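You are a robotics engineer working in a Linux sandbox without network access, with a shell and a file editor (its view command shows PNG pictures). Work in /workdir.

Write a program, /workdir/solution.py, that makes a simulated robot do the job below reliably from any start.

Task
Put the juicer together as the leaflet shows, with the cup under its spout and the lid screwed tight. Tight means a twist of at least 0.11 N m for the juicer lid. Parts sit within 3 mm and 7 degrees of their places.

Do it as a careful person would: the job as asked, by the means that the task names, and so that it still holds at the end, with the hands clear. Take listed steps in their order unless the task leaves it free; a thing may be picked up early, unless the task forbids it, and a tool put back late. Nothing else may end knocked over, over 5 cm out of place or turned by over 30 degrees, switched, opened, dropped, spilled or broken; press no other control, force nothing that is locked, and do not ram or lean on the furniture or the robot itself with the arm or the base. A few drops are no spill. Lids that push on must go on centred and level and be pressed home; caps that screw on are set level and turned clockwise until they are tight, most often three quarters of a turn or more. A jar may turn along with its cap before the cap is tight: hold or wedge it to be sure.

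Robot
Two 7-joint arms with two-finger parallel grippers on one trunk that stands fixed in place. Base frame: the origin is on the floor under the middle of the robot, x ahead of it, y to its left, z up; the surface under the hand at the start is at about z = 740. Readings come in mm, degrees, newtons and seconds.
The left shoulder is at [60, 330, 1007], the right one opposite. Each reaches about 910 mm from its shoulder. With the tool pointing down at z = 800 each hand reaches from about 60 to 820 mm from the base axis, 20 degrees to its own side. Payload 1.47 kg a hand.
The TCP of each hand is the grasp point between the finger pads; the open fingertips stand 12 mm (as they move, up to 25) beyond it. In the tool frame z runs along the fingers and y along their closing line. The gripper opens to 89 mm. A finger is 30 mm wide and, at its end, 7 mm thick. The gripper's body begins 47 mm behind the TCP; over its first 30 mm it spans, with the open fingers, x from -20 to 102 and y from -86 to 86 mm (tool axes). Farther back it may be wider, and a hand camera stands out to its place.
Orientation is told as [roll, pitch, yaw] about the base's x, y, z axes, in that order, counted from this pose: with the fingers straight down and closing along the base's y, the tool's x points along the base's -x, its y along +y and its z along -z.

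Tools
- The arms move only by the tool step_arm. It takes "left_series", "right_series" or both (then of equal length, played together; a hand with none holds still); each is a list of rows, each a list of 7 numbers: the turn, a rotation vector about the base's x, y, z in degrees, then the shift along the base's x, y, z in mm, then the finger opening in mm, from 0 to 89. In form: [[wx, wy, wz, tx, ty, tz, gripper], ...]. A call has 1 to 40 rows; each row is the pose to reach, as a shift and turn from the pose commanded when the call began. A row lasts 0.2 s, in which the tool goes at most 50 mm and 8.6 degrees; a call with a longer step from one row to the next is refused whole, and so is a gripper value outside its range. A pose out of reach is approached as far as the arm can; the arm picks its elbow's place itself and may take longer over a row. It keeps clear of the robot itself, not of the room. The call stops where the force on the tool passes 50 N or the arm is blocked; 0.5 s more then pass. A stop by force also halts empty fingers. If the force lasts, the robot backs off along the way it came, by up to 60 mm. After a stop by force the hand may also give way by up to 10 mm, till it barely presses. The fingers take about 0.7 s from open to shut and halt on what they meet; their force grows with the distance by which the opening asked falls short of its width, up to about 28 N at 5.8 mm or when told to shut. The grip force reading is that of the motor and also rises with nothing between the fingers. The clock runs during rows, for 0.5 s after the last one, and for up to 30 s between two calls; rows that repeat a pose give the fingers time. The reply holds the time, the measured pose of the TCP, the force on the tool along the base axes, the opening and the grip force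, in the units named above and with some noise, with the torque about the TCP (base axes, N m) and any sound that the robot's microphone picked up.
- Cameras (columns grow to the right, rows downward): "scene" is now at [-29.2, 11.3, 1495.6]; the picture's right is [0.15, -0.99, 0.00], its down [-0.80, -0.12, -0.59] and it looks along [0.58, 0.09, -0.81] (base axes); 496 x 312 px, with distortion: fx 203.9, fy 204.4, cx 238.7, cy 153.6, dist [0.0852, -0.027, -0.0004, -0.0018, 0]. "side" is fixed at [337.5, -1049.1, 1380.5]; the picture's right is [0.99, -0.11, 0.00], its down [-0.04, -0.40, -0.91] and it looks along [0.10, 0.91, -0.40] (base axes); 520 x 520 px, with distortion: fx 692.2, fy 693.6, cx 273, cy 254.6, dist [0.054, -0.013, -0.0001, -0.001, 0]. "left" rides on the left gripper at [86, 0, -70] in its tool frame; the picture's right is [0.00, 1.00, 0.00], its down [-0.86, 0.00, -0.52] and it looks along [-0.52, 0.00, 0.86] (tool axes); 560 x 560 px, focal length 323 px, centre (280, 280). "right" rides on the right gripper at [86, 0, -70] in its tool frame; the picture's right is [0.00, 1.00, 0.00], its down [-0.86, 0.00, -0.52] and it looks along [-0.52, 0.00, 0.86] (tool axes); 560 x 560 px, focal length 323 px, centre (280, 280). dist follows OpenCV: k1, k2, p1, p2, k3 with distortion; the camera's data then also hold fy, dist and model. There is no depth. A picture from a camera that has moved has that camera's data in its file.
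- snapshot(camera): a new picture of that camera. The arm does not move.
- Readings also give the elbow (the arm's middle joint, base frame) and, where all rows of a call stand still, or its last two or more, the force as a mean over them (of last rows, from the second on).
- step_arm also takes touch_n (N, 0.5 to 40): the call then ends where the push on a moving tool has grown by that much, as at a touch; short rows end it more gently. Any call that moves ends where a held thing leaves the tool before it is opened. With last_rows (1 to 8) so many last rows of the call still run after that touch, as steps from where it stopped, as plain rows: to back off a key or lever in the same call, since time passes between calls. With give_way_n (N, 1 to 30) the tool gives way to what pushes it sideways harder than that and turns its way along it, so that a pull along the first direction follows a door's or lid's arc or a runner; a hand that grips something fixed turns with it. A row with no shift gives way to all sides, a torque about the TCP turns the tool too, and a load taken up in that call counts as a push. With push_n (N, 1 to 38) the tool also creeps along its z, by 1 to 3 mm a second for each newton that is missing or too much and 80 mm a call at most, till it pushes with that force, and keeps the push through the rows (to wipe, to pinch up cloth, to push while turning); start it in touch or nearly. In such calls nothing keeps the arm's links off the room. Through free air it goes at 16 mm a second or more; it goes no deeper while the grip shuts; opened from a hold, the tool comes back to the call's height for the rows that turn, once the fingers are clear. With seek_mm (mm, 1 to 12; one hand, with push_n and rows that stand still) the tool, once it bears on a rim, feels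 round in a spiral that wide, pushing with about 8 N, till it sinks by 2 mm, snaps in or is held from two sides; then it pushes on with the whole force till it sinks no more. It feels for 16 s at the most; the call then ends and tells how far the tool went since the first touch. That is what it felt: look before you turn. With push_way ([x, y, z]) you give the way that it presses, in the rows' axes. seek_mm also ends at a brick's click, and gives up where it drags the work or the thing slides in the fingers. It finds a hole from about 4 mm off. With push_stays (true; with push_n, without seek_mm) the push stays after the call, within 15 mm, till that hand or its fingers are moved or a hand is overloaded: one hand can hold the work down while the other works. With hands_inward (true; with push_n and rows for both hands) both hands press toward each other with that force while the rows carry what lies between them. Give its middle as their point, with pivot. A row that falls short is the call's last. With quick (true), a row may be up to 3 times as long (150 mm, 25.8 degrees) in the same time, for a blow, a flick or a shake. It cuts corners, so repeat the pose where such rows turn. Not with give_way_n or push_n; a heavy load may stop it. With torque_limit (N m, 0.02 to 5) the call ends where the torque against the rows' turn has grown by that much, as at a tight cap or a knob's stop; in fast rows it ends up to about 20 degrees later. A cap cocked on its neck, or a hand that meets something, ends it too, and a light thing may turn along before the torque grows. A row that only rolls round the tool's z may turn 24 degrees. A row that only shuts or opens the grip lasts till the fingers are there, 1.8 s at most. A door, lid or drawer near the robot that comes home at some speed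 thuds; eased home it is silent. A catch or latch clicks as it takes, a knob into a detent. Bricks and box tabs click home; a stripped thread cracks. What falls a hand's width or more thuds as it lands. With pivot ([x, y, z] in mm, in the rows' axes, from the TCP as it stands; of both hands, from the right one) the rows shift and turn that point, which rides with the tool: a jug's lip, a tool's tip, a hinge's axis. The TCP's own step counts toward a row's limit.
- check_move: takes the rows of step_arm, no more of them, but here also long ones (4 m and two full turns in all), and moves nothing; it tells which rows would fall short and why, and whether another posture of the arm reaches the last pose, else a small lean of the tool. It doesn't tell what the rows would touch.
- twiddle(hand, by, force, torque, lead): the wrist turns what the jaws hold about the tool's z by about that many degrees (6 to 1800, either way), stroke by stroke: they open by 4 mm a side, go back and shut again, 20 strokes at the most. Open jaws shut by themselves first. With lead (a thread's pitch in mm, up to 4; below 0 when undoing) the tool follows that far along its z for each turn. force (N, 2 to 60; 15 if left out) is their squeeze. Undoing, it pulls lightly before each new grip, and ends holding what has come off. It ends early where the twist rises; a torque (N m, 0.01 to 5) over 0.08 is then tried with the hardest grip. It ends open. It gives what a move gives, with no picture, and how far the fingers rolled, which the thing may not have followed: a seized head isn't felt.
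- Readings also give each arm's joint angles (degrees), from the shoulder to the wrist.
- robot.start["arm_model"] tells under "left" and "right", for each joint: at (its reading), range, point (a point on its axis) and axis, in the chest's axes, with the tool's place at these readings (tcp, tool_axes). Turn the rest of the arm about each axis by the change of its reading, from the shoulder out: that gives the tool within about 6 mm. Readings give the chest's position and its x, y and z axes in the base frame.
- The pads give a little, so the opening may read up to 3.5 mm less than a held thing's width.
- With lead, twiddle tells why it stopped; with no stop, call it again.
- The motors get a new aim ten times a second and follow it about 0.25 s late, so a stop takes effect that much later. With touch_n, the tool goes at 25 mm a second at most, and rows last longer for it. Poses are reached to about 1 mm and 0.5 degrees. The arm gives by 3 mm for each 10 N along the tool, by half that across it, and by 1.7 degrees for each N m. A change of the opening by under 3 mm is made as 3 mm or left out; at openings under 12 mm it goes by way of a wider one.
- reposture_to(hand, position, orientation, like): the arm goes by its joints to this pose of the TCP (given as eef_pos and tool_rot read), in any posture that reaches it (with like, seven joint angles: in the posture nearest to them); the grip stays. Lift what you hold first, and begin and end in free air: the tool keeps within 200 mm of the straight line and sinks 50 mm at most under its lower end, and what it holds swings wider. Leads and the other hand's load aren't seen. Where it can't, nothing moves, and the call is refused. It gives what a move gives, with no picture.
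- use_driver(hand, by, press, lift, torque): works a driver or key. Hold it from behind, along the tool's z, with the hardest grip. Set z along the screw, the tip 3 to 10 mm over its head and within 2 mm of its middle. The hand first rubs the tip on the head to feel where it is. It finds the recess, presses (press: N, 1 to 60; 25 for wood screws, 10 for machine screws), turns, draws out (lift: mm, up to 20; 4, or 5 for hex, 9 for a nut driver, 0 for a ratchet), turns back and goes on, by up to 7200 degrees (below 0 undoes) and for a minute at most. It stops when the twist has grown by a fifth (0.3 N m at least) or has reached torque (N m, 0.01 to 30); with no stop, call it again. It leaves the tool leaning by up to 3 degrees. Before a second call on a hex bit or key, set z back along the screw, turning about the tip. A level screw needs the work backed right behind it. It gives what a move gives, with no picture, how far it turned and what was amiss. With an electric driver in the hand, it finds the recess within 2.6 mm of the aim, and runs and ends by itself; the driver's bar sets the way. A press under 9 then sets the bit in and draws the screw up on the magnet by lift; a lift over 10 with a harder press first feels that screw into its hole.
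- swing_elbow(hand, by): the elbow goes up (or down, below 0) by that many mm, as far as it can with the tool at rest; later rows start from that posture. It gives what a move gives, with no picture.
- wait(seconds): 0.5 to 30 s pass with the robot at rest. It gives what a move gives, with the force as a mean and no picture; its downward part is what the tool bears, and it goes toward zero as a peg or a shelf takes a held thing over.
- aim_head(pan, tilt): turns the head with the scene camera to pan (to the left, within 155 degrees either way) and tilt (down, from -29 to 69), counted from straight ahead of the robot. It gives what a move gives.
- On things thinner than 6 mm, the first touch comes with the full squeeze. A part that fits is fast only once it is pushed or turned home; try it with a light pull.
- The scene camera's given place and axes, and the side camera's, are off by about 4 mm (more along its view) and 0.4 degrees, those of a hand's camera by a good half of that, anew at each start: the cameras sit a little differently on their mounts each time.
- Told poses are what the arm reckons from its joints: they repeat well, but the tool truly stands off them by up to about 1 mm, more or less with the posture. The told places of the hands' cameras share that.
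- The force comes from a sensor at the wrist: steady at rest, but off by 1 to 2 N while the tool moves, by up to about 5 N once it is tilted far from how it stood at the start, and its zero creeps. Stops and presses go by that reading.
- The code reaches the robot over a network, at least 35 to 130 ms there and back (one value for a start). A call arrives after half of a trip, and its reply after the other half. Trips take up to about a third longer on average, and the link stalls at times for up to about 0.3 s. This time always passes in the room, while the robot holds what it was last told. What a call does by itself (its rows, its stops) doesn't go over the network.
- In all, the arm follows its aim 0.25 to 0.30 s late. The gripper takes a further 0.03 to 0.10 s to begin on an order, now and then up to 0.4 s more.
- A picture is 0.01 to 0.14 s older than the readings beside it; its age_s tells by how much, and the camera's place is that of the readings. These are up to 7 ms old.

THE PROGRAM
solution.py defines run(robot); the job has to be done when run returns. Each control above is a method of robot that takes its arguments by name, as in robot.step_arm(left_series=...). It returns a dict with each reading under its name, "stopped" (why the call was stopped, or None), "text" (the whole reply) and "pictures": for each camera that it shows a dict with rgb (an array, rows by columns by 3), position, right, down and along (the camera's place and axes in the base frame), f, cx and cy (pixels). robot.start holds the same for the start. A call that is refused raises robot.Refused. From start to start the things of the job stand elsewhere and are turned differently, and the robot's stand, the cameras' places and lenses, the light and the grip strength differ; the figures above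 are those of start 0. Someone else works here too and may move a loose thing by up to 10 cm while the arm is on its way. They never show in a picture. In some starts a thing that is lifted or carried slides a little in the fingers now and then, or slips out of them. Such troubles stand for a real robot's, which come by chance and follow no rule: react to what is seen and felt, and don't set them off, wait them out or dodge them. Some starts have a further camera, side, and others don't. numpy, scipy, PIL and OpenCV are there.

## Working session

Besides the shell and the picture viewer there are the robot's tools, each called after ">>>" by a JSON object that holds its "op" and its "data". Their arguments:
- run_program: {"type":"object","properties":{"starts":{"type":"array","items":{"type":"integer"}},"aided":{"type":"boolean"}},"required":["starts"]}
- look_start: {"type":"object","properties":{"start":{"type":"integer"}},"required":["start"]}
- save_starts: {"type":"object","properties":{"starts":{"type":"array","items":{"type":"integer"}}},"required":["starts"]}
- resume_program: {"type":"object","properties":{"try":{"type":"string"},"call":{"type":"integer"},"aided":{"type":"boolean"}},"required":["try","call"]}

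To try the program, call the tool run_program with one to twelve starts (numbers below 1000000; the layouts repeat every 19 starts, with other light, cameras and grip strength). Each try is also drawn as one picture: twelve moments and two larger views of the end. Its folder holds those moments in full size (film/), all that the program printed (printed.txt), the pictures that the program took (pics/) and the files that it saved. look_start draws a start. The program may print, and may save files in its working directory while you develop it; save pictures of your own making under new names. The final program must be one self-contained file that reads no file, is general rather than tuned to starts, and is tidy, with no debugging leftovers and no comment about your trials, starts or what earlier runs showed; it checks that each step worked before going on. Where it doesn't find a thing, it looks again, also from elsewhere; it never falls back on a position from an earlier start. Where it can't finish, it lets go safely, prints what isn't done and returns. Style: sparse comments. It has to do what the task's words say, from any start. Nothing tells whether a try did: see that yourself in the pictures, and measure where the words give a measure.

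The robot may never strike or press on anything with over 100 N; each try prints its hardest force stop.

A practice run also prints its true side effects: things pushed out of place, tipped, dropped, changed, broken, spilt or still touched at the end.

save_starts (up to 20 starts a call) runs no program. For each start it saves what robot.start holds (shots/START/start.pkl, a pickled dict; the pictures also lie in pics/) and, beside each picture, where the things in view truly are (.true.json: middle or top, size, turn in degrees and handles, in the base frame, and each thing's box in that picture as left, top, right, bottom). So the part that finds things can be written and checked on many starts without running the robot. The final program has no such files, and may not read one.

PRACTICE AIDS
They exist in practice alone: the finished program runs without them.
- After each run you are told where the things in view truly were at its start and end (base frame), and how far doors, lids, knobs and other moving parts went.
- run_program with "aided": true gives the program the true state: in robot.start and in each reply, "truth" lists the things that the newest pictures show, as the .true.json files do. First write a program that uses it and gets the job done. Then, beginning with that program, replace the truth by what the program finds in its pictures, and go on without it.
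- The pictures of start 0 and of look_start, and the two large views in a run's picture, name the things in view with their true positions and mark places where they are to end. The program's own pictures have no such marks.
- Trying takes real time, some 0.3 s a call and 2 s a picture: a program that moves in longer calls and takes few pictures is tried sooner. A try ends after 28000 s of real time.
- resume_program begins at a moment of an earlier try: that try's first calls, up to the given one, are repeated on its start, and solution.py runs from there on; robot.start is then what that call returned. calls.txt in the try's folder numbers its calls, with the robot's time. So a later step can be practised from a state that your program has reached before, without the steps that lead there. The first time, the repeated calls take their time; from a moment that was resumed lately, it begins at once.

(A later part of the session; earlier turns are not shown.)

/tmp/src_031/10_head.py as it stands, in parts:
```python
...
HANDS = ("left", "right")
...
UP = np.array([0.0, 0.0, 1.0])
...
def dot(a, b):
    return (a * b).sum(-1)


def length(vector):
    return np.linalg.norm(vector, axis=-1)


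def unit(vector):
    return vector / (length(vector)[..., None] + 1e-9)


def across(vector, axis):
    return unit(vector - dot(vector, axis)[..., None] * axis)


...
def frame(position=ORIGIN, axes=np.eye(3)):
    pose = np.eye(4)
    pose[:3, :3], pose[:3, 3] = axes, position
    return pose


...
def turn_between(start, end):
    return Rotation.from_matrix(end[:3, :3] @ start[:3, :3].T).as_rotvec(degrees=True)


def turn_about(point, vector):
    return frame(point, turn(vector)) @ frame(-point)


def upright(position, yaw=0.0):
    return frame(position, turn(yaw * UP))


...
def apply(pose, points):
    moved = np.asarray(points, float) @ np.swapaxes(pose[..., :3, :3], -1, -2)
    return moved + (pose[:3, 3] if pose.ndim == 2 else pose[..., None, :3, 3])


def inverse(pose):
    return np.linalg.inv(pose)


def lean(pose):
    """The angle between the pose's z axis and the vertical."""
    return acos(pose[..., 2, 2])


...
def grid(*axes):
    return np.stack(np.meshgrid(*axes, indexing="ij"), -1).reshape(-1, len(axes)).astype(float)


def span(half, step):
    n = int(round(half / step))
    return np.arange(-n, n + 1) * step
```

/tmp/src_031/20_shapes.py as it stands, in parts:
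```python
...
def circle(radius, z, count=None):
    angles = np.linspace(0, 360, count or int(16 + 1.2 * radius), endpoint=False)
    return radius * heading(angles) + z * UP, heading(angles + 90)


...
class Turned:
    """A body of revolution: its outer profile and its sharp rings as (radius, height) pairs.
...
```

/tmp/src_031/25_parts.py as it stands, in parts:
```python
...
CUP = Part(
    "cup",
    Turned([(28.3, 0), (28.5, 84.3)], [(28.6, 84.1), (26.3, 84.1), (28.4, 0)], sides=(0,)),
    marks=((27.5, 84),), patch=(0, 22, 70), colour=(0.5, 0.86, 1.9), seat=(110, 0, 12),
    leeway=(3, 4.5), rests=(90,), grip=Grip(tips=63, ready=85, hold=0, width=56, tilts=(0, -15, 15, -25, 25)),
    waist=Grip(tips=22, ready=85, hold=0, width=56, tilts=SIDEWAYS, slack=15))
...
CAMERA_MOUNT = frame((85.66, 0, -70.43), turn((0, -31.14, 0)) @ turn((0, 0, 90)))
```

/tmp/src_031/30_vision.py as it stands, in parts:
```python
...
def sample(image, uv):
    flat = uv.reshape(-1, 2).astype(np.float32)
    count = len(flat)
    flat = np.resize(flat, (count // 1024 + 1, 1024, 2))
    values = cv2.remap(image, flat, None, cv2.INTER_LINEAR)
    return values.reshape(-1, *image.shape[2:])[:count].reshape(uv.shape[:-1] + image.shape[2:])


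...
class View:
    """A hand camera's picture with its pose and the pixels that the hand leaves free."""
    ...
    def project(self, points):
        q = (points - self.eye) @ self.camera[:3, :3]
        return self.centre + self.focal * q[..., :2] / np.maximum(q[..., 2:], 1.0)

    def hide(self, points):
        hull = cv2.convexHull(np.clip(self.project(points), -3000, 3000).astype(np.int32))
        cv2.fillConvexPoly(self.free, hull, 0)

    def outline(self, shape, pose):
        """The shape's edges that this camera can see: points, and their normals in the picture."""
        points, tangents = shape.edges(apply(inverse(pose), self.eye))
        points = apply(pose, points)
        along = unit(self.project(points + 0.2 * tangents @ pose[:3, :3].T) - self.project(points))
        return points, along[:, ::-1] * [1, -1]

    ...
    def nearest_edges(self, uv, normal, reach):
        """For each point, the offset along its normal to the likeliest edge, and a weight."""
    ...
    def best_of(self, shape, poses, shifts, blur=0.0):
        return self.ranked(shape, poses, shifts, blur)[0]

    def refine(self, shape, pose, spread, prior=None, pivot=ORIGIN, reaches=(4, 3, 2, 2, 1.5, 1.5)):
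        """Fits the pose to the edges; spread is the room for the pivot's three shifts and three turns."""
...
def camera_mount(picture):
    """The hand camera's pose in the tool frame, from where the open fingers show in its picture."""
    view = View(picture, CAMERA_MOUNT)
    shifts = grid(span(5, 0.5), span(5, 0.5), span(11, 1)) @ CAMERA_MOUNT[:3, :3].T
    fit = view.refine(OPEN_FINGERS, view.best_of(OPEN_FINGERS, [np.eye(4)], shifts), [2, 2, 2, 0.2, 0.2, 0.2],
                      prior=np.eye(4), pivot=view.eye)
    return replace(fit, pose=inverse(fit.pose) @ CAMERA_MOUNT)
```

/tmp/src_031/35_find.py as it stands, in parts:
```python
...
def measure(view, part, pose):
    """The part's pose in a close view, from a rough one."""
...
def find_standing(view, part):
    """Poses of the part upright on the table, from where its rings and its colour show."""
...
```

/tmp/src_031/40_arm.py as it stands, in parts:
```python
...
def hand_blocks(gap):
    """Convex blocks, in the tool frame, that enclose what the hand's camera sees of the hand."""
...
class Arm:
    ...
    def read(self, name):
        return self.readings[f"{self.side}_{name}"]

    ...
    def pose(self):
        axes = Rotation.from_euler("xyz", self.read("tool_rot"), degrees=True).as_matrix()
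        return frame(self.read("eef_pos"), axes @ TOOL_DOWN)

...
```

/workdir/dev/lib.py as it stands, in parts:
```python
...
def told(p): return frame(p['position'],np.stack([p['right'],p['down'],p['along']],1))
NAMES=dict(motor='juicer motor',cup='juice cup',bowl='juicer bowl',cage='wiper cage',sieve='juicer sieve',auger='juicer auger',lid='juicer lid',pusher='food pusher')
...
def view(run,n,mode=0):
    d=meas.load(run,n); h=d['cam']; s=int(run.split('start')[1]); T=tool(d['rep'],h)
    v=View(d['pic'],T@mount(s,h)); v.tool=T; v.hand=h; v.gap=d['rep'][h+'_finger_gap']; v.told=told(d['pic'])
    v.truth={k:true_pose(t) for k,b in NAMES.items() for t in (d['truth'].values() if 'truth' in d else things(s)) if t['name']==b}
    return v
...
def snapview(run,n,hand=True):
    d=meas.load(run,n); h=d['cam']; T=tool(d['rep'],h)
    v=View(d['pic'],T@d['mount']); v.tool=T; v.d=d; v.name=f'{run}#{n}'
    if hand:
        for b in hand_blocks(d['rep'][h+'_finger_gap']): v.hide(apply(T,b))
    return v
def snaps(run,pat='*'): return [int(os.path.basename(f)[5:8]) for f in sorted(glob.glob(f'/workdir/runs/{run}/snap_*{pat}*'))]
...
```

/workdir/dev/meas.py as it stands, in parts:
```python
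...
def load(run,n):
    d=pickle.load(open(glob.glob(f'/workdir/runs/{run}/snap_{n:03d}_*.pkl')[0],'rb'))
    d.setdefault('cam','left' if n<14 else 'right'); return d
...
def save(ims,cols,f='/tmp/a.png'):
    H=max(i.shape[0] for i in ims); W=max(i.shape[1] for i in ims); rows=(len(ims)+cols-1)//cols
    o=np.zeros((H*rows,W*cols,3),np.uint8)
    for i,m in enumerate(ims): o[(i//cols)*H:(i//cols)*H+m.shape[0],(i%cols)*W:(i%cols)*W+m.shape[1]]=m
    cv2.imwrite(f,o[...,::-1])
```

View /tmp/a.png

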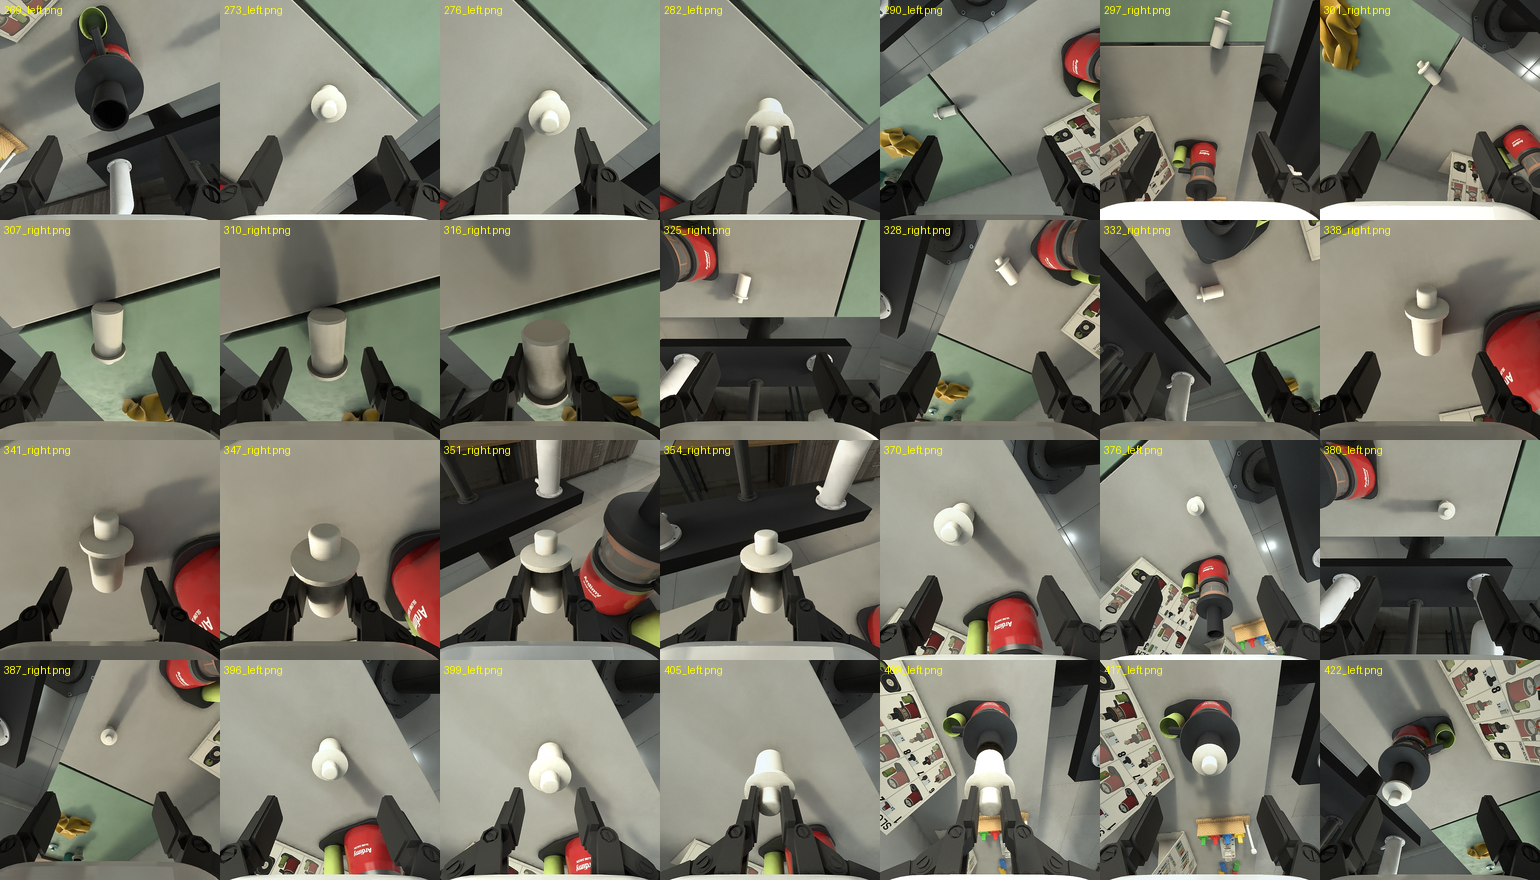

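View /workdir/runs/032_start214/film.png

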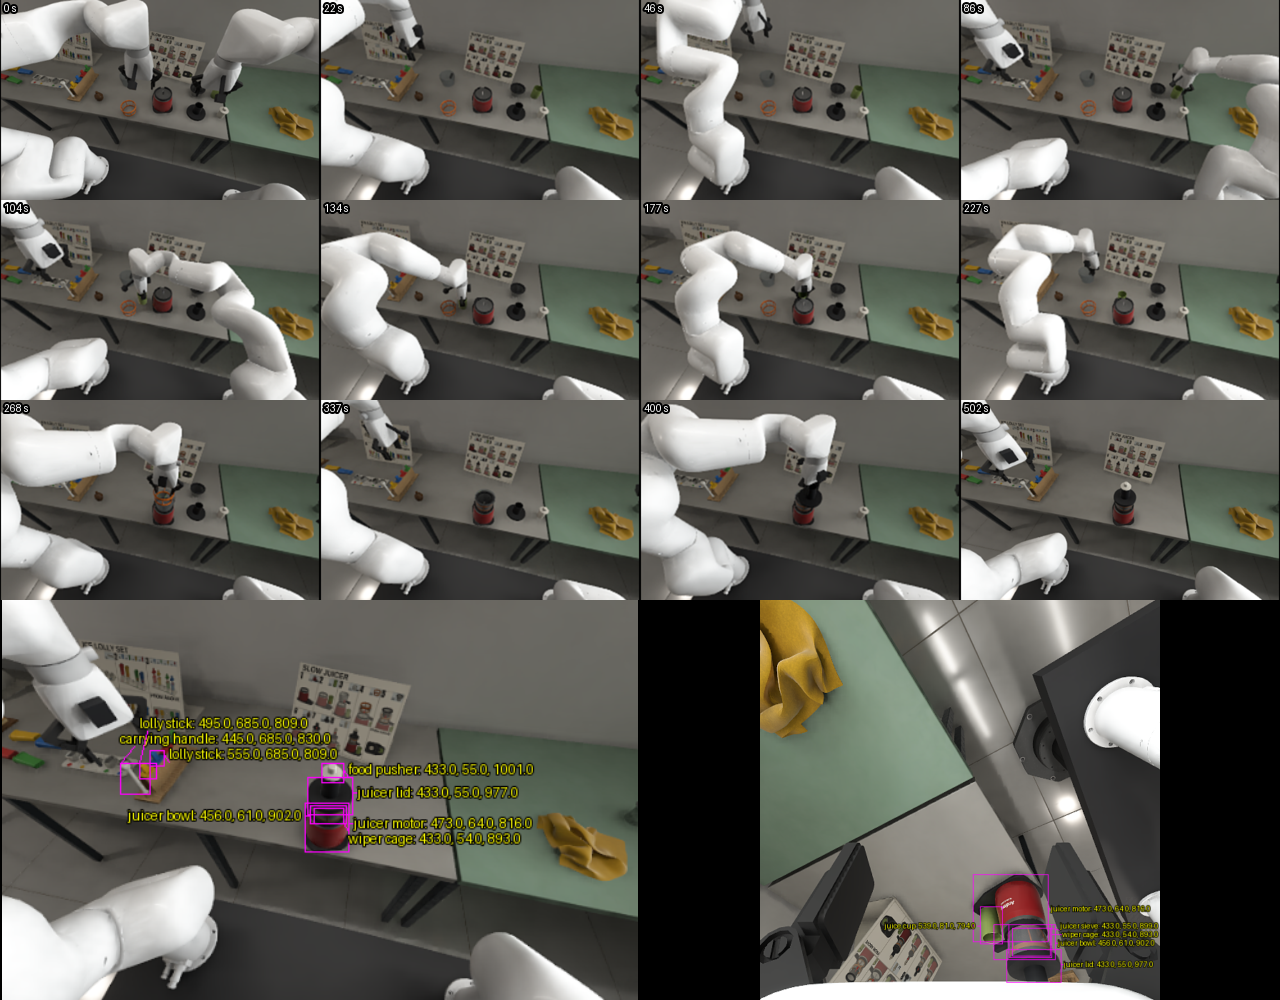

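>>> {"op": "run_program", "data": {"starts": [1001,1002,1003,1004,1005,1006,1007,1008,1009,1010,1011,1012]}}

```text
start 1001: the program ran to its end; ended at 625 s after 349 calls; force stops 0; side effects: none; picture: runs/033_start1001/film.png
truly, at the start (base frame, mm): juicer motor middle [501.0, -38.0, 816.0], turned -167.0 degrees; juice cup middle [602.0, -413.0, 782.0], turned 34.0 degrees; juicer bowl middle [627.0, 241.0, 782.0], turned -171.0 degrees; wiper cage middle [407.0, 207.0, 768.0], turned 134.0 degrees; juicer sieve middle [572.0, -292.0, 774.0], turned -174.0 degrees; juicer auger middle [368.0, 346.0, 778.0], turned 100.0 degrees; food pusher middle [374.0, -343.0, 786.0], turned -133.0 degrees; juicer lid middle [370.0, -216.0, 783.0], turned -90.0 degrees
truly, at the end (base frame, mm): juicer motor middle [501.0, -38.0, 816.0], turned -167.0 degrees; juice cup middle [434.0, -53.0, 794.0], turned 152.0 degrees; juicer bowl middle [517.0, -34.0, 902.0], turned -169.0 degrees; wiper cage middle [541.0, -29.0, 893.0], turned 116.0 degrees; juicer sieve middle [541.0, -29.0, 899.0], turned -152.0 degrees; juicer auger middle [541.0, -29.0, 907.0], turned 50.0 degrees; food pusher middle [542.0, -29.0, 1001.0], turned -99.0 degrees; juicer lid middle [541.0, -29.0, 977.0], turned 21.0 degrees; carrying handle middle [345.0, 585.0, 830.0], turned -90.0 degrees; lolly stick middle [395.0, 585.0, 809.0], turned -90.0 degrees; lolly stick middle [455.0, 585.0, 809.0], turned -90.0 degrees; lolly stick middle [515.0, 585.0, 809.0], turned -90.0 degrees; stick holder middle [470.0, 585.0, 780.0], turned -90.0 degrees; lolly stick middle [575.0, 585.0, 809.0], turned -90.0 degrees
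The juicer is assembled and its lid is tight.

start 1002: the program ran to its end; ended at 761 s after 342 calls; force stops 0; side effects: none; picture: runs/033_start1002/film.png
truly, at the start (base frame, mm): juicer motor middle [504.0, 32.0, 816.0], turned 7.0 degrees; juice cup middle [552.0, -321.0, 782.0], turned 22.0 degrees; juicer bowl middle [509.0, 422.0, 782.0], turned 82.0 degrees; wiper cage middle [406.0, 232.0, 768.0], turned 170.0 degrees; juicer sieve middle [631.0, -169.0, 774.0], turned 15.0 degrees; juicer auger middle [671.0, 39.0, 778.0], turned -175.0 degrees; food pusher middle [440.0, -124.0, 786.0], turned -99.0 degrees; juicer lid middle [419.0, -266.0, 783.0], turned 4.0 degrees
truly, at the end (base frame, mm): juicer motor middle [504.0, 31.0, 816.0], turned 6.0 degrees; juice cup middle [573.0, 39.0, 794.0], turned -90.0 degrees; juicer bowl middle [488.0, 29.0, 902.0], turned 3.0 degrees; wiper cage middle [464.0, 27.0, 893.0], turned 144.0 degrees; juicer sieve middle [464.0, 27.0, 899.0], turned 28.0 degrees; juicer auger middle [463.0, 27.0, 907.0], turned 41.0 degrees; food pusher middle [464.0, 26.0, 1001.0], turned -91.0 degrees; juicer lid middle [464.0, 27.0, 977.0], turned 128.0 degrees; carrying handle middle [395.0, 635.0, 830.0], turned -90.0 degrees; lolly stick middle [445.0, 635.0, 809.0], turned -90.0 degrees; lolly stick middle [505.0, 635.0, 809.0], turned -90.0 degrees; lolly stick middle [565.0, 635.0, 809.0], turned -90.0 degrees; stick holder middle [520.0, 635.0, 780.0], turned -90.0 degrees
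Setback: the bowl is not where it was.
Setback: the auger slipped out of the fingers.
Setback: the auger slipped out of the fingers.
Setback: the auger slipped out of the fingers.
The juicer is assembled and its lid is tight.

start 1003: the program ran to its end; ended at 395 s after 222 calls; force stops 0; side effects: none; picture: runs/033_start1003/film.png
truly, at the start (base frame, mm): juicer motor middle [491.0, 9.0, 816.0], turned 102.0 degrees; juice cup middle [563.0, -327.0, 782.0], turned 93.0 degrees; juicer bowl middle [489.0, 265.0, 782.0], turned 128.0 degrees; wiper cage middle [310.0, -22.0, 768.0], turned -161.0 degrees; juicer sieve middle [574.0, -196.0, 774.0], turned -82.0 degrees; juicer auger middle [273.0, 228.0, 778.0], turned -175.0 degrees; food pusher middle [458.0, -225.0, 786.0], turned -138.0 degrees; juicer lid middle [303.0, -251.0, 783.0], turned -4.0 degrees
truly, at the end (base frame, mm): juicer motor middle [491.0, 9.0, 816.0], turned 102.0 degrees; juice cup middle [476.0, 77.0, 794.0], turned 86.0 degrees; juicer bowl middle [494.0, -7.0, 902.0], turned 102.0 degrees; wiper cage middle [499.0, -30.0, 893.0], turned -149.0 degrees; juicer sieve middle [500.0, -30.0, 899.0], turned -71.0 degrees; juicer auger middle [500.0, -31.0, 907.0], turned 168.0 degrees; food pusher middle [499.0, -30.0, 1001.0], turned -116.0 degrees; juicer lid middle [499.0, -30.0, 977.0], turned 117.0 degrees; carrying handle middle [295.0, 635.0, 830.0], turned -90.0 degrees; lolly stick middle [345.0, 635.0, 809.0], turned -90.0 degrees; lolly stick middle [405.0, 635.0, 809.0], turned -90.0 degrees; lolly stick middle [465.0, 635.0, 809.0], turned -90.0 degrees; lolly stick middle [525.0, 635.0, 809.0], turned -90.0 degrees; stick holder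 middle [420.0, 635.0, 780.0], turned -90.0 degrees
The juicer is assembled and its lid is tight.

start 1004: the program ran to its end; ended at 475 s after 236 calls; force stops 0; side effects: none; picture: runs/033_start1004/film.png
truly, at the start (base frame, mm): juicer motor middle [565.0, 17.0, 816.0], turned 101.0 degrees; juice cup middle [475.0, -158.0, 782.0], turned 174.0 degrees; juicer bowl middle [606.0, 239.0, 782.0], turned -86.0 degrees; wiper cage middle [400.0, 315.0, 768.0], turned 88.0 degrees; juicer sieve middle [595.0, -265.0, 774.0], turned 163.0 degrees; juicer auger middle [415.0, 441.0, 778.0], turned 88.0 degrees; food pusher middle [332.0, -21.0, 786.0], turned -161.0 degrees; juicer lid middle [341.0, -168.0, 783.0], turned 10.0 degrees
truly, at the end (base frame, mm): juicer motor middle [566.0, 17.0, 816.0], turned 101.0 degrees; juice cup middle [552.0, 86.0, 794.0], turned 176.0 degrees; juicer bowl middle [570.0, 0.0, 902.0], turned 98.0 degrees; wiper cage middle [573.0, -23.0, 893.0], turned 58.0 degrees; juicer sieve middle [573.0, -23.0, 899.0], turned -178.0 degrees; juicer auger middle [574.0, -23.0, 907.0], turned 37.0 degrees; food pusher middle [574.0, -24.0, 1001.0], turned 169.0 degrees; juicer lid middle [573.0, -23.0, 977.0], turned 99.0 degrees; carrying handle middle [345.0, 635.0, 830.0], turned -90.0 degrees; lolly stick middle [395.0, 635.0, 809.0], turned -90.0 degrees; lolly stick middle [455.0, 635.0, 809.0], turned -90.0 degrees; lolly stick middle [515.0, 635.0, 809.0], turned -90.0 degrees; lolly stick middle [575.0, 635.0, 809.0], turned -90.0 degrees; stick holder middle [470.0, 635.0, 780.0], turned -90.0 degrees
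Setback: the bowl is not where it was.
The cup sits 3.1 mm and 1 degrees off.
The cup sits 5.2 mm and 1 degrees off.
Not in place: cup.

start 1005: the program ran to its end; ended at 442 s after 252 calls; force stops 0; side effects: none; picture: runs/033_start1005/film.png
truly, at the start (base frame, mm): juicer motor middle [611.0, 140.0, 816.0], turned -71.0 degrees; juice cup middle [454.0, -102.0, 782.0], turned 91.0 degrees; juicer bowl middle [532.0, 529.0, 782.0], turned 117.0 degrees; wiper cage middle [398.0, 207.0, 768.0], turned -61.0 degrees; juicer sieve middle [577.0, -75.0, 774.0], turned 169.0 degrees; juicer auger middle [407.0, 366.0, 778.0], turned -128.0 degrees; food pusher middle [693.0, -198.0, 786.0], turned 11.0 degrees; juicer lid middle [398.0, 52.0, 783.0], turned 83.0 degrees
truly, at the end (base frame, mm): juicer motor middle [610.0, 140.0, 816.0], turned -71.0 degrees; juice cup middle [633.0, 75.0, 794.0], turned 91.0 degrees; juicer bowl middle [605.0, 156.0, 902.0], turned -70.0 degrees; wiper cage middle [598.0, 179.0, 893.0], turned -60.0 degrees; juicer sieve middle [597.0, 179.0, 899.0], turned -160.0 degrees; juicer auger middle [597.0, 179.0, 907.0], turned -147.0 degrees; food pusher middle [598.0, 178.0, 1001.0], turned 70.0 degrees; juicer lid middle [597.0, 179.0, 977.0], turned -156.0 degrees; carrying handle middle [395.0, 735.0, 830.0], turned -90.0 degrees; lolly stick middle [445.0, 735.0, 809.0], turned -90.0 degrees; lolly stick middle [505.0, 735.0, 809.0], turned -90.0 degrees; napkin middle [517.0, -641.0, 757.0], its own corners [[543.0, -554.0, 741.0], [543.0, -678.0, 756.0], [551.0, -792.0, 741.0], [424.0, -578.0, 741.0]], 35% lying open
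Setback: the cup is not where it was.
The juicer is assembled and its lid is tight.

start 1006: the program ran to its end; ended at 449 s after 242 calls; force stops 0; side effects: none; picture: runs/033_start1006/film.png
truly, at the start (base frame, mm): juicer motor middle [344.0, 85.0, 816.0], turned 98.0 degrees; juice cup middle [601.0, -235.0, 782.0], turned 90.0 degrees; juicer bowl middle [534.0, 250.0, 782.0], turned 75.0 degrees; wiper cage middle [341.0, 298.0, 768.0], turned -81.0 degrees; juicer sieve middle [495.0, -84.0, 774.0], turned 2.0 degrees; juicer auger middle [349.0, 445.0, 778.0], turned -22.0 degrees; food pusher middle [496.0, -213.0, 786.0], turned 11.0 degrees; juicer lid middle [278.0, -182.0, 783.0], turned 168.0 degrees; juicer leaflet middle [737.0, 158.0, 873.0], turned -93.0 degrees
truly, at the end (base frame, mm): juicer motor middle [344.0, 85.0, 816.0], turned 98.0 degrees; juice cup middle [335.0, 152.0, 794.0], turned 87.0 degrees; juicer bowl middle [346.0, 68.0, 902.0], turned 97.0 degrees; wiper cage middle [347.0, 44.0, 893.0], turned -133.0 degrees; juicer sieve middle [348.0, 44.0, 899.0], turned 1.0 degrees; juicer auger middle [348.0, 44.0, 907.0], turned -73.0 degrees; food pusher middle [349.0, 44.0, 1001.0], turned 48.0 degrees; juicer lid middle [348.0, 44.0, 977.0], turned -84.0 degrees; carrying handle middle [295.0, 685.0, 830.0], turned -90.0 degrees; lolly stick middle [345.0, 685.0, 809.0], turned -90.0 degrees; lolly stick middle [405.0, 685.0, 809.0], turned -90.0 degrees; lolly stick middle [465.0, 685.0, 809.0], turned -90.0 degrees; lolly stick middle [525.0, 685.0, 809.0], turned -90.0 degrees; stick holder middle [420.0, 685.0, 780.0], turned -90.0 degrees; napkin middle [417.0, -691.0, 757.0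], its own corners [[443.0, -604.0, 741.0], [443.0, -728.0, 756.0], [451.0, -843.0, 741.0], [324.0, -628.0, 741.0]], 35% lying open
Setback: the cage is not where it was.
The juicer is assembled and its lid is tight.

start 1007: the program ran to its end; ended at 481 s after 260 calls; force stops 0; side effects: none; picture: runs/033_start1007/film.png
truly, at the start (base frame, mm): juicer motor middle [583.0, 166.0, 816.0], turned 15.0 degrees; juice cup middle [530.0, -259.0, 782.0], turned -52.0 degrees; juicer bowl middle [576.0, 374.0, 782.0], turned -98.0 degrees; wiper cage middle [389.0, 101.0, 768.0], turned -178.0 degrees; juicer sieve middle [640.0, -124.0, 774.0], turned -145.0 degrees; juicer auger middle [363.0, 249.0, 778.0], turned 169.0 degrees; food pusher middle [384.0, -33.0, 786.0], turned -19.0 degrees; juicer lid middle [373.0, -218.0, 783.0], turned -33.0 degrees
truly, at the end (base frame, mm): juicer motor middle [583.0, 166.0, 816.0], turned 15.0 degrees; juice cup middle [650.0, 185.0, 794.0], turned -136.0 degrees; juicer bowl middle [567.0, 162.0, 902.0], turned 13.0 degrees; wiper cage middle [544.0, 156.0, 893.0], turned -165.0 degrees; juicer sieve middle [543.0, 157.0, 899.0], turned -101.0 degrees; juicer auger middle [543.0, 157.0, 907.0], turned 172.0 degrees; food pusher middle [544.0, 157.0, 1001.0], turned 8.0 degrees; juicer lid middle [543.0, 157.0, 977.0], turned 90.0 degrees; carrying handle middle [395.0, 685.0, 830.0], turned -90.0 degrees; lolly stick middle [445.0, 685.0, 809.0], turned -90.0 degrees; lolly stick middle [505.0, 685.0, 809.0], turned -90.0 degrees; lolly stick middle [565.0, 685.0, 809.0], turned -90.0 degrees
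Setback: the cup is not where it was.
The juicer is assembled and its lid is tight.

start 1008: the program ran to its end; ended at 481 s after 262 calls; force stops 0; side effects: none; picture: runs/033_start1008/film.png
truly, at the start (base frame, mm): juicer motor middle [566.0, 142.0, 816.0], turned -8.0 degrees; juice cup middle [786.0, -247.0, 782.0], turned 17.0 degrees; juicer bowl middle [609.0, 395.0, 782.0], turned -88.0 degrees; wiper cage middle [461.0, 365.0, 768.0], turned 162.0 degrees; juicer sieve middle [639.0, -141.0, 774.0], turned -96.0 degrees; juicer auger middle [390.0, 148.0, 778.0], turned -159.0 degrees; food pusher middle [495.0, -260.0, 786.0], turned -57.0 degrees; juicer lid middle [379.0, -105.0, 783.0], turned 61.0 degrees
truly, at the end (base frame, mm): juicer motor middle [565.0, 142.0, 816.0], turned -9.0 degrees; juice cup middle [634.0, 131.0, 794.0], turned 58.0 degrees; juicer bowl middle [549.0, 144.0, 902.0], turned -10.0 degrees; wiper cage middle [526.0, 149.0, 893.0], turned 131.0 degrees; juicer sieve middle [526.0, 148.0, 899.0], turned -66.0 degrees; juicer auger middle [526.0, 148.0, 907.0], turned -149.0 degrees; food pusher middle [527.0, 148.0, 1001.0], turned -24.0 degrees; juicer lid middle [526.0, 148.0, 977.0], turned -179.0 degrees; carrying handle middle [395.0, 685.0, 830.0], turned -90.0 degrees; lolly stick middle [445.0, 685.0, 809.0], turned -90.0 degrees; lolly stick middle [505.0, 685.0, 809.0], turned -90.0 degrees; lolly stick middle [565.0, 685.0, 809.0], turned -90.0 degrees
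The juicer is assembled and its lid is tight.

start 1009: the program ran to its end; ended at 646 s after 319 calls; force stops 0; side effects: none; picture: runs/033_start1009/film.png
truly, at the start (base frame, mm): juicer motor middle [390.0, 82.0, 816.0], turned -48.0 degrees; juice cup middle [630.0, -156.0, 782.0], turned -140.0 degrees; juicer bowl middle [482.0, 289.0, 782.0], turned -7.0 degrees; wiper cage middle [309.0, 322.0, 768.0], turned 63.0 degrees; juicer sieve middle [453.0, -123.0, 774.0], turned -88.0 degrees; juicer auger middle [340.0, 440.0, 778.0], turned -86.0 degrees; food pusher middle [387.0, -249.0, 786.0], turned -158.0 degrees; juicer lid middle [308.0, -130.0, 783.0], turned 172.0 degrees; juicer leaflet middle [731.0, 167.0, 873.0], turned -95.0 degrees
truly, at the end (base frame, mm): juicer motor middle [390.0, 82.0, 816.0], turned -49.0 degrees; juice cup middle [436.0, 29.0, 794.0], turned 30.0 degrees; juicer bowl middle [379.0, 93.0, 902.0], turned -50.0 degrees; wiper cage middle [363.0, 111.0, 893.0], turned 24.0 degrees; juicer sieve middle [363.0, 112.0, 899.0], turned -77.0 degrees; juicer auger middle [363.0, 112.0, 907.0], turned -135.0 degrees; food pusher middle [362.0, 113.0, 1001.0], turned -122.0 degrees; juicer lid middle [363.0, 112.0, 977.0], turned -67.0 degrees; carrying handle middle [295.0, 685.0, 830.0], turned -90.0 degrees; lolly stick middle [345.0, 685.0, 809.0], turned -90.0 degrees; lolly stick middle [405.0, 685.0, 809.0], turned -90.0 degrees; lolly stick middle [465.0, 685.0, 809.0], turned -90.0 degrees; lolly stick middle [525.0, 685.0, 809.0], turned -90.0 degrees; stick holder middle [420.0, 685.0, 780.0], turned -90.0 degrees; napkin middle [417.0, -692.0, 757.0], its own corners [[443.0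, -604.0, 741.0], [443.0, -729.0, 756.0], [451.0, -843.0, 741.0], [324.0, -628.0, 741.0]], 35% lying open
Setback: the cup slipped out of the fingers.
Setback: the bowl slipped out of the fingers.
Setback: the sieve is not where it was.
The juicer is assembled and its lid is tight.

start 1010: the program ran to its end; ended at 626 s after 289 calls; force stops 0; side effects: none; picture: runs/033_start1010/film.png
truly, at the start (base frame, mm): juicer motor middle [534.0, 56.0, 816.0], turned 2.0 degrees; juice cup middle [596.0, -308.0, 782.0], turned 89.0 degrees; juicer bowl middle [544.0, 294.0, 782.0], turned -62.0 degrees; wiper cage middle [326.0, 134.0, 768.0], turned -143.0 degrees; juicer sieve middle [658.0, -157.0, 774.0], turned -72.0 degrees; juicer auger middle [396.0, 384.0, 778.0], turned -170.0 degrees; food pusher middle [443.0, -322.0, 786.0], turned -90.0 degrees; juicer lid middle [425.0, -117.0, 783.0], turned -77.0 degrees
truly, at the end (base frame, mm): juicer motor middle [534.0, 56.0, 816.0], turned 1.0 degrees; juice cup middle [604.0, 57.0, 794.0], turned -28.0 degrees; juicer bowl middle [517.0, 55.0, 902.0], turned 0.0 degrees; wiper cage middle [493.0, 56.0, 893.0], turned -145.0 degrees; juicer sieve middle [493.0, 55.0, 899.0], turned -53.0 degrees; juicer auger middle [493.0, 55.0, 907.0], turned 140.0 degrees; food pusher middle [493.0, 56.0, 1001.0], turned -48.0 degrees; juicer lid middle [493.0, 55.0, 977.0], turned 34.0 degrees; carrying handle middle [345.0, 635.0, 830.0], turned -90.0 degrees; lolly stick middle [395.0, 635.0, 809.0], turned -90.0 degrees; lolly stick middle [455.0, 635.0, 809.0], turned -90.0 degrees; lolly stick middle [515.0, 635.0, 809.0], turned -90.0 degrees; stick holder middle [470.0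, 635.0, 780.0], turned -90.0 degrees; lolly stick middle [575.0, 635.0, 809.0], turned -90.0 degrees
Setback: the bowl slipped out of the fingers.
Setback: the auger slipped out of the fingers.
The juicer is assembled and its lid is tight.

start 1011: the program ran to its end; ended at 438 s after 230 calls; force stops 0; side effects: none; picture: runs/033_start1011/film.png
truly, at the start (base frame, mm): juicer motor middle [608.0, -19.0, 816.0], turned 5.0 degrees; juice cup middle [587.0, -389.0, 782.0], turned -86.0 degrees; juicer bowl middle [561.0, 191.0, 782.0], turned -125.0 degrees; wiper cage middle [416.0, -22.0, 768.0], turned -104.0 degrees; juicer sieve middle [676.0, -204.0, 774.0], turned 89.0 degrees; juicer auger middle [401.0, 357.0, 778.0], turned -59.0 degrees; food pusher middle [410.0, -339.0, 786.0], turned 101.0 degrees; juicer lid middle [462.0, -218.0, 783.0], turned -74.0 degrees
truly, at the end (base frame, mm): juicer motor middle [608.0, -19.0, 816.0], turned 5.0 degrees; juice cup middle [676.0, -13.0, 794.0], turned -111.0 degrees; juicer bowl middle [592.0, -20.0, 902.0], turned 5.0 degrees; wiper cage middle [568.0, -22.0, 893.0], turned -90.0 degrees; juicer sieve middle [568.0, -22.0, 899.0], turned 104.0 degrees; juicer auger middle [567.0, -22.0, 907.0], turned -85.0 degrees; food pusher middle [568.0, -21.0, 1001.0], turned 136.0 degrees; juicer lid middle [568.0, -22.0, 977.0], turned 31.0 degrees; carrying handle middle [395.0, 585.0, 830.0], turned -90.0 degrees; lolly stick middle [445.0, 585.0, 809.0], turned -90.0 degrees; lolly stick middle [505.0, 585.0, 809.0], turned -90.0 degrees; lolly stick middle [565.0, 585.0, 809.0], turned -90.0 degrees; stick holder middle [520.0, 585.0, 780.0], turned -90.0 degrees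; lolly stick middle [625.0, 585.0, 809.0], turned -90.0 degrees
Setback: the sieve is not where it was.
The juicer is assembled and its lid is tight.

start 1012: the program ran to its end; ended at 420 s after 238 calls; force stops 0; side effects: none; picture: runs/033_start1012/film.png
truly, at the start (base frame, mm): juicer motor middle [559.0, 84.0, 816.0], turned 15.0 degrees; juice cup middle [679.0, -282.0, 782.0], turned -46.0 degrees; juicer bowl middle [701.0, 373.0, 782.0], turned 0.0 degrees; wiper cage middle [427.0, 282.0, 768.0], turned 99.0 degrees; juicer sieve middle [671.0, -152.0, 774.0], turned -103.0 degrees; juicer auger middle [481.0, 519.0, 778.0], turned 71.0 degrees; food pusher middle [513.0, -305.0, 786.0], turned 175.0 degrees; juicer lid middle [505.0, -155.0, 783.0], turned -59.0 degrees
truly, at the end (base frame, mm): juicer motor middle [559.0, 84.0, 816.0], turned 15.0 degrees; juice cup middle [627.0, 102.0, 794.0], turned -131.0 degrees; juicer bowl middle [542.0, 80.0, 902.0], turned 14.0 degrees; wiper cage middle [519.0, 74.0, 893.0], turned 73.0 degrees; juicer sieve middle [519.0, 74.0, 899.0], turned -109.0 degrees; juicer auger middle [519.0, 74.0, 907.0], turned 16.0 degrees; food pusher middle [519.0, 75.0, 1001.0], turned 140.0 degrees; juicer lid middle [519.0, 74.0, 977.0], turned 45.0 degrees; carrying handle middle [445.0, 685.0, 830.0], turned -90.0 degrees; lolly stick middle [495.0, 685.0, 809.0], turned -90.0 degrees; lolly stick middle [555.0, 685.0, 809.0], turned -90.0 degrees
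The juicer is assembled and its lid is tight.
```

```bash
cd /workdir && cat > dev/sheet.py <<'P'
import sys,glob
from PIL import Image,ImageDraw
fs=sorted(glob.glob(f'/workdir/runs/{sys.argv[1]}/pics/*.png'),key=lambda f:int(f.split('/')[-1].split('_')[0]))[int(sys.argv[2]):int(sys.argv[3])]; W=190; n=8
m=Image.new('RGB',(W*n,W*((len(fs)+n-1)//n)))
for i,f in enumerate(fs):
    im=Image.open(f).convert('RGB').resize((W,W),Image.LANCZOS); ImageDraw.Draw(im).text((4,4),f.split('/')[-1][:-4],fill=(255,255,0)); m.paste(im,(i%n*W,i//n*W))
m.save('/tmp/a.png')
P
ls runs/033_start1001/pics/*.png | wc -l; python dev/sheet.py 033_start1001 4 44
```

```text
67
```

View /tmp/a.png

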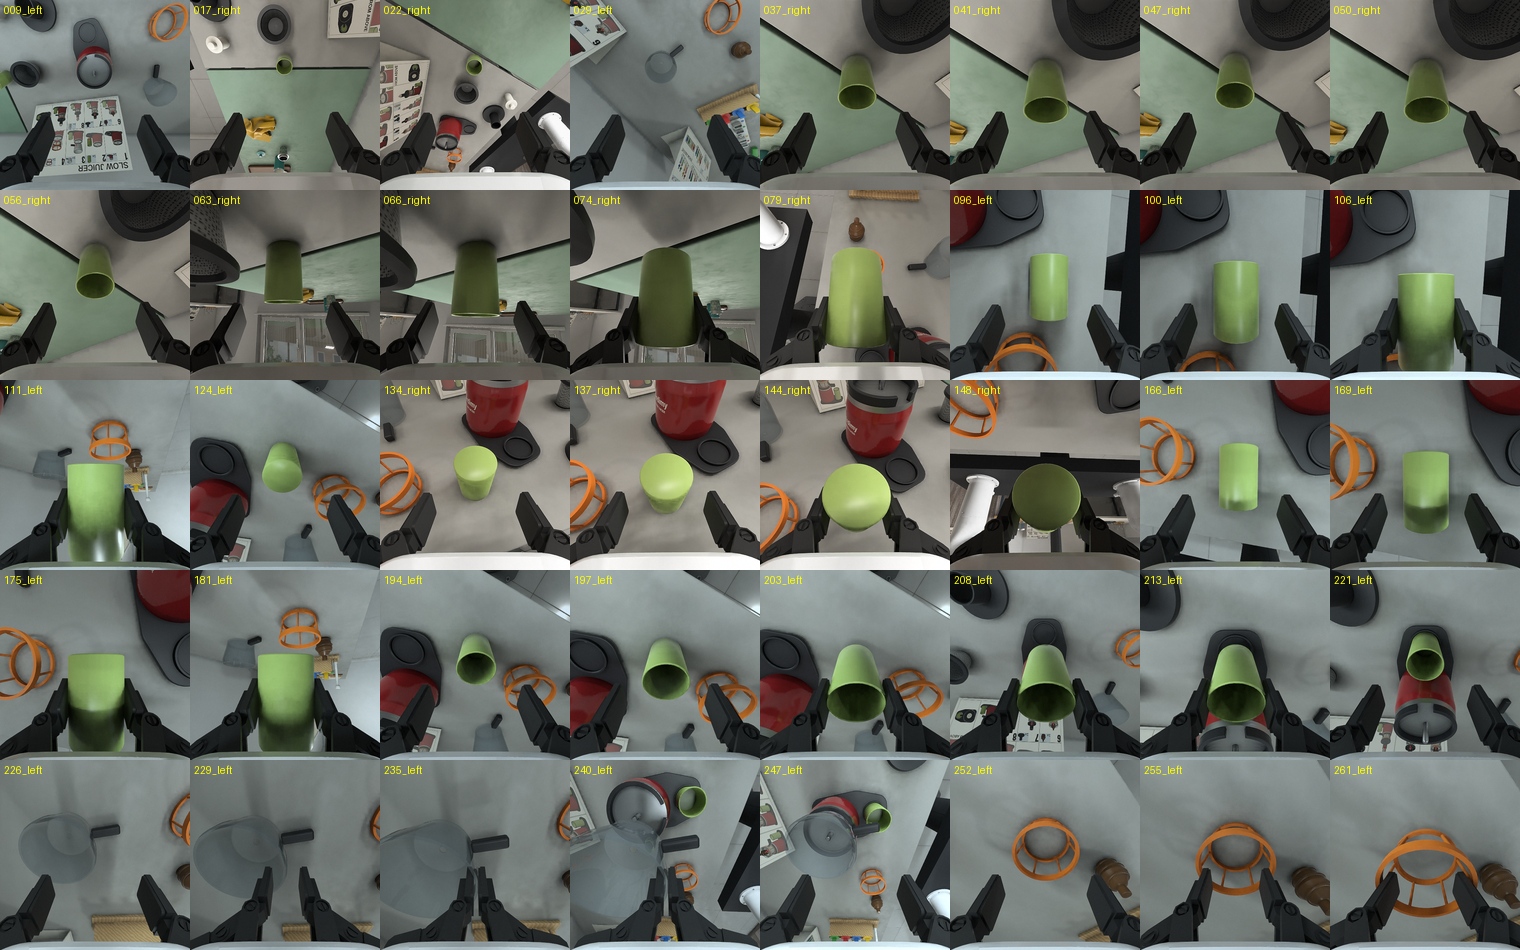

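```bash
cd /workdir && cat runs/033_start1001/pics/041_right.json | cut -c1-600; cat > /tmp/t5.py <<'P'
exec(open('/workdir/dev/lib.py').read())
from PIL import Image
np.set_printoptions(precision=2,suppress=True,linewidth=200)
def feats(view,pose):
    body = CUP.body
    poses = [pose, pose @ turn_about(body.middle, (180, 0, 0))]
    averted, facing = sorted(poses, key=lambda c: apply(inverse(c), view.eye)[2])
    fitted = view.refine(body, facing, [1, 1, 1, 1, 1, 1], pivot=body.middle).pose
    points, normal = view.outline(Turned(body.profile, [(26.3, 84.1)]), fitted)
    uv = view.project(points)
    rim = view.project(points + 2.3 * across(points - fitted[:3, 3], fitted[:3, 2])) - uv
    plain = (np.abs(dot(rim, normal)) > 2.2) & (sample(view.free, uv) > 0.99)
    offsets, weights = view.nearest_edges(uv, normal, 1.5)
    sc=(weights * (np.abs(offsets) < 1))[plain].mean() if plain.any() else -1
    def ring(r): return sample(view.tone,view.project(apply(fitted,circle(r,84.2,48)[0])))
    vis=sample(view.free,view.project(apply(fitted,circle(27.4,84.2,48)[0])))>.99
    d=length(ring(27.2)-ring(23.5))[vis]; d2=length(ring(23.5)-ring(19.8))[vis]
    e=unit(apply(inverse(fitted),view.eye)-84*UP)[2]
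    return [facing is pose,plain.sum(),sc,np.median(d),np.median(d2),np.median((ring(27.2)-ring(23.5))[vis,1]),e]
def picview(run,name):
    j=json.load(open(f'/workdir/runs/{run}/pics/{name}.json')); j['rgb']=np.array(Image.open(f'/workdir/runs/{run}/pics/{name}.png').convert('RGB'))
    j={**j,**j.get('camera',{})} if isinstance(j.get('camera'),dict) else j
    v=View(j,told(j)); T=v.camera@inverse(CAMERA_MOUNT)
    for b in hand_blocks(85): v.hide(apply(T,b))
    return v
if __name__=='__main__':
    for n in ('037_right','041_right','047_right','050_right','056_right','063_right','066_right'):
        v=picview('033_start1001',n); f=measure(v,CUP,upright((602,-413,740))); print(n,round(f.support,2),np.array(feats(v,f.pose)))
    for n in ('124_left','134_right','137_right','194_left','197_left'):
        v=picview('033_start1001',n); f=max((measure(v,CUP,p) for p in find_standing(v,CUP)),key=lambda f:f.support); print(n,round(f.support,2),f.pose[:3,3].round(),np.array(feats(v,f.pose)))
    R=[]
    for d in sorted(glob.glob('/workdir/runs/02[2-9]*')+glob.glob('/workdir/runs/030*')):
        r=d.split('/')[-1]
        for n in snaps(r,'pick_cup'):
            v=snapview(r,n)
            if v.d['load']: continue
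            t=v.d['truth'][NAMES['cup']]; f=measure(v,CUP,v.d['where']['cup'])
            if f.support<.45: continue
            x=feats(v,f.pose)
            if t['tilt']==0: R.append(x)
            else: print(r,n,'tilt',t['tilt'],np.array(x))
    R=np.array(R,float); print(len(R)); print(np.percentile(R,[0,2,10,50,90,100],axis=0))
P
python /tmp/t5.py
```

```text
{"position": [529.5, -326.4, 903.4], "right": [0.7666, 0.6421, 0.0017], "down": [0.4445, -0.5326, 0.7202], "along": [0.4633, -0.5514, -0.6937], "f": 322.9, "cx": 280.0, "cy": 280.0, "age_s": 0.04}
037_right 0.84 [ 1.   47.    0.93  7.14  0.5   3.95  0.67]
041_right 0.8 [ 1.   47.    1.    7.03  0.37  3.77  0.58]
047_right 0.8 [ 1.   47.    0.91  7.07  0.57  3.96  0.68]
050_right 0.8 [ 1.   47.    0.98  6.55  0.49  3.62  0.58]
056_right 0.81 [ 1.   47.    0.93  6.85  0.54  3.9   0.68]
063_right 0.91 [ 1.    0.   -1.    2.15  1.77  1.1   0.09]
066_right 0.85 [ 1.    0.   -1.    2.28  2.36  1.14  0.07]
124_left 0.67 [374.  64. 740.] [ 1.   47.    0.25  0.36  0.19 -0.01  0.86]
134_right 0.62 [378.  65. 740.] [ 1.   47.    0.22  0.45  0.14 -0.14  0.83]
137_right 0.59 [377.  64. 739.] [ 1.   47.    0.01  0.23  0.2  -0.07  0.87]
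194_left 0.79 [375.  70. 741.] [ 1.   47.    0.81  4.97  1.34  2.87  0.83]
197_left 0.78 [375.  70. 741.] [ 1.   47.    0.66  3.57  0.84  2.16  0.75]
024_start16 20 tilt 90 [ 1.   19.    0.67  1.16  0.17  0.58  0.24]
024_start16 21 tilt 90 [ 0.    0.   -1.    0.4   0.4   0.08 -0.21]
024_start16 22 tilt 90 [ 0.    0.   -1.    0.68  0.38  0.03 -0.16]
024_start16 27 tilt 180 [ 1.   47.    0.    0.61  0.4  -0.4   0.64]
024_start16 28 tilt 180 [ 1.   47.    0.03  0.61  0.45 -0.42  0.55]
025_start0 17 tilt 100 [ 0.   31.    0.3   1.01  0.28 -0.73  0.34]
025_start0 18 tilt 100 [ 0.   36.    0.14  0.99  0.33 -0.67  0.41]
025_start0 21 tilt 90 [ 1.   47.    0.6   2.21  0.35  1.12  0.63]
025_start0 22 tilt 90 [ 1.   47.    0.71  2.55  0.31  1.29  0.69]
030_start11 10 tilt 90 [ 0.   33.    0.39  0.49  0.13  0.14  0.38]
030_start11 11 tilt 90 [ 0.   38.    0.37  0.52  0.19  0.17  0.43]
030_start11 14 tilt 90 [ 1.    0.   -1.    0.36  0.3  -0.12 -0.08]
030_start11 15 tilt 90 [ 1.    0.   -1.    0.28  0.24 -0.06 -0.04]
030_start11 16 tilt 90 [ 1.    0.   -1.    0.54  0.3  -0.32 -0.13]
213
[[ 0.   36.    0.44  3.22  0.26  1.74  0.42]
 [ 1.   47.    0.59  3.88  0.31  2.2   0.55]
 [ 1.   47.    0.74  4.64  0.36  2.64  0.58]
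 [ 1.   47.    0.91  6.14  0.59  3.5   0.76]
 [ 1.   47.    1.    7.54  1.16  4.29  0.92]
 [ 1.   47.    1.   10.29  1.92  5.71  0.98]]
```

```bash
cd /workdir && ls runs/033_start1001/pics | head -12; cat > /tmp/t6.py <<'P'
import runpy; globals().update(runpy.run_path('/tmp/t5.py',run_name='x'))
run='033_start1001'
def pic(name):
    j=json.load(open(f'/workdir/runs/{run}/pics/{name}.json')); j['rgb']=np.array(Image.open(f'/workdir/runs/{run}/pics/{name}.png').convert('RGB')); return j
NOM=frame((86,0,-70),np.array([[0,1,0],[-.8575,0,-.5145],[-.5145,0,.8575]]).T)
for h in HANDS:
    f=camera_mount(pic('000_'+h)); print(h,f.support,f.pose[:3,3],turn_between(CAMERA_MOUNT,f.pose))
mount=f.pose
for n in ('037_right','041_right','047_right','050_right','056_right'):
    p=pic(n); T=told(p)@inverse(NOM); v=View(p,T@mount)
    for b in hand_blocks(85): v.hide(apply(T,b))
    exp=upright((602,-413,740)); pose=v.best_of(CUP.shape,[exp],grid(span(8,1),span(8,1),[0])); g=v.refine(CUP.shape,pose,[3,3,1,0,0,3])
    f=measure(v,CUP,exp); print(n,T[:3,3].round(),'standing',round(g.support,2),g.pose[:3,3].round(1),np.array(feats(v,g.pose))[[0,2,3]],'| free',round(f.support,2),f.pose[:3,3].round(1),round(lean(f.pose),1),np.array(feats(v,f.pose))[[0,2,3]])
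P
python /tmp/t6.py; sed -n 28,62p runs/033_start1001/calls.txt | tr '\n' ';'
```

```text
000_left.json
000_left.png
000_right.json
000_right.png
000_scene.json
000_scene.png
000_side.json
000_side.png
009_left.json
009_left.png
017_right.json
017_right.png
left 0.9649767196470064 [ 85.33  -0.93 -70.01] [-0.01 -0.01 -0.  ]
right 0.9385906766213407 [ 85.77  -0.93 -74.45] [-0.02 -0.04  0.1 ]
037_right [ 588. -400.  887.] standing 0.63 [ 603.8 -417.3  739.9] [1.   0.59 3.6 ] | free 0.84 [ 601.6 -413.   744.5] 0.2 [1.   0.93 7.16]
041_right [ 595. -404.  858.] standing 0.55 [ 605.4 -415.   740.7] [1.   0.51 4.08] | free 0.8 [ 601.7 -412.7  744.4] 0.3 [1.   1.   7.01]
047_right [ 593. -401.  887.] standing 0.64 [ 603.4 -417.2  740.3] [1.   0.58 3.83] | free 0.8 [ 601.4 -413.   744.8] 0.2 [1.   0.91 7.07]
050_right [ 594. -405.  858.] standing 0.54 [ 605.1 -415.1  740.7] [1.   0.64 5.16] | free 0.8 [ 601.5 -412.9  744.4] 0.3 [1.   0.98 6.57]
056_right [ 592. -400.  887.] standing 0.52 [ 604.9 -415.2  739.9] [1.   0.38 4.09] | free 0.81 [ 601.4 -412.8  744.6] 0.2 [1.   0.93 6.84]
28 66.5 s snapshot;29 68.0 s step_arm;30 69.0 s wait;31 69.1 s snapshot;32 70.6 s step_arm;33 71.4 s step_arm;34 72.6 s step_arm;35 73.6 s wait;36 73.7 s snapshot;37 75.0 s step_arm;38 76.0 s wait;39 76.0 s snapshot;40 77.5 s step_arm;41 78.3 s step_arm;42 79.5 s step_arm;43 80.6 s wait;44 80.6 s snapshot;45 88.9 s step_arm;46 92.3 s step_arm;47 93.9 s step_arm;48 94.9 s wait;49 95.0 s snapshot;50 96.9 s step_arm;51 98.0 s wait;52 98.0 s snapshot;53 99.4 s step_arm;54 101.2 s step_arm;55 102.6 s step_arm;56 104.2 s step_arm;57 105.3 s wait;58 105.3 s snapshot;59 106.8 s step_arm;60 111.0 s step_arm;61 112.2 s wait;62 112.3 s snapshot;
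```

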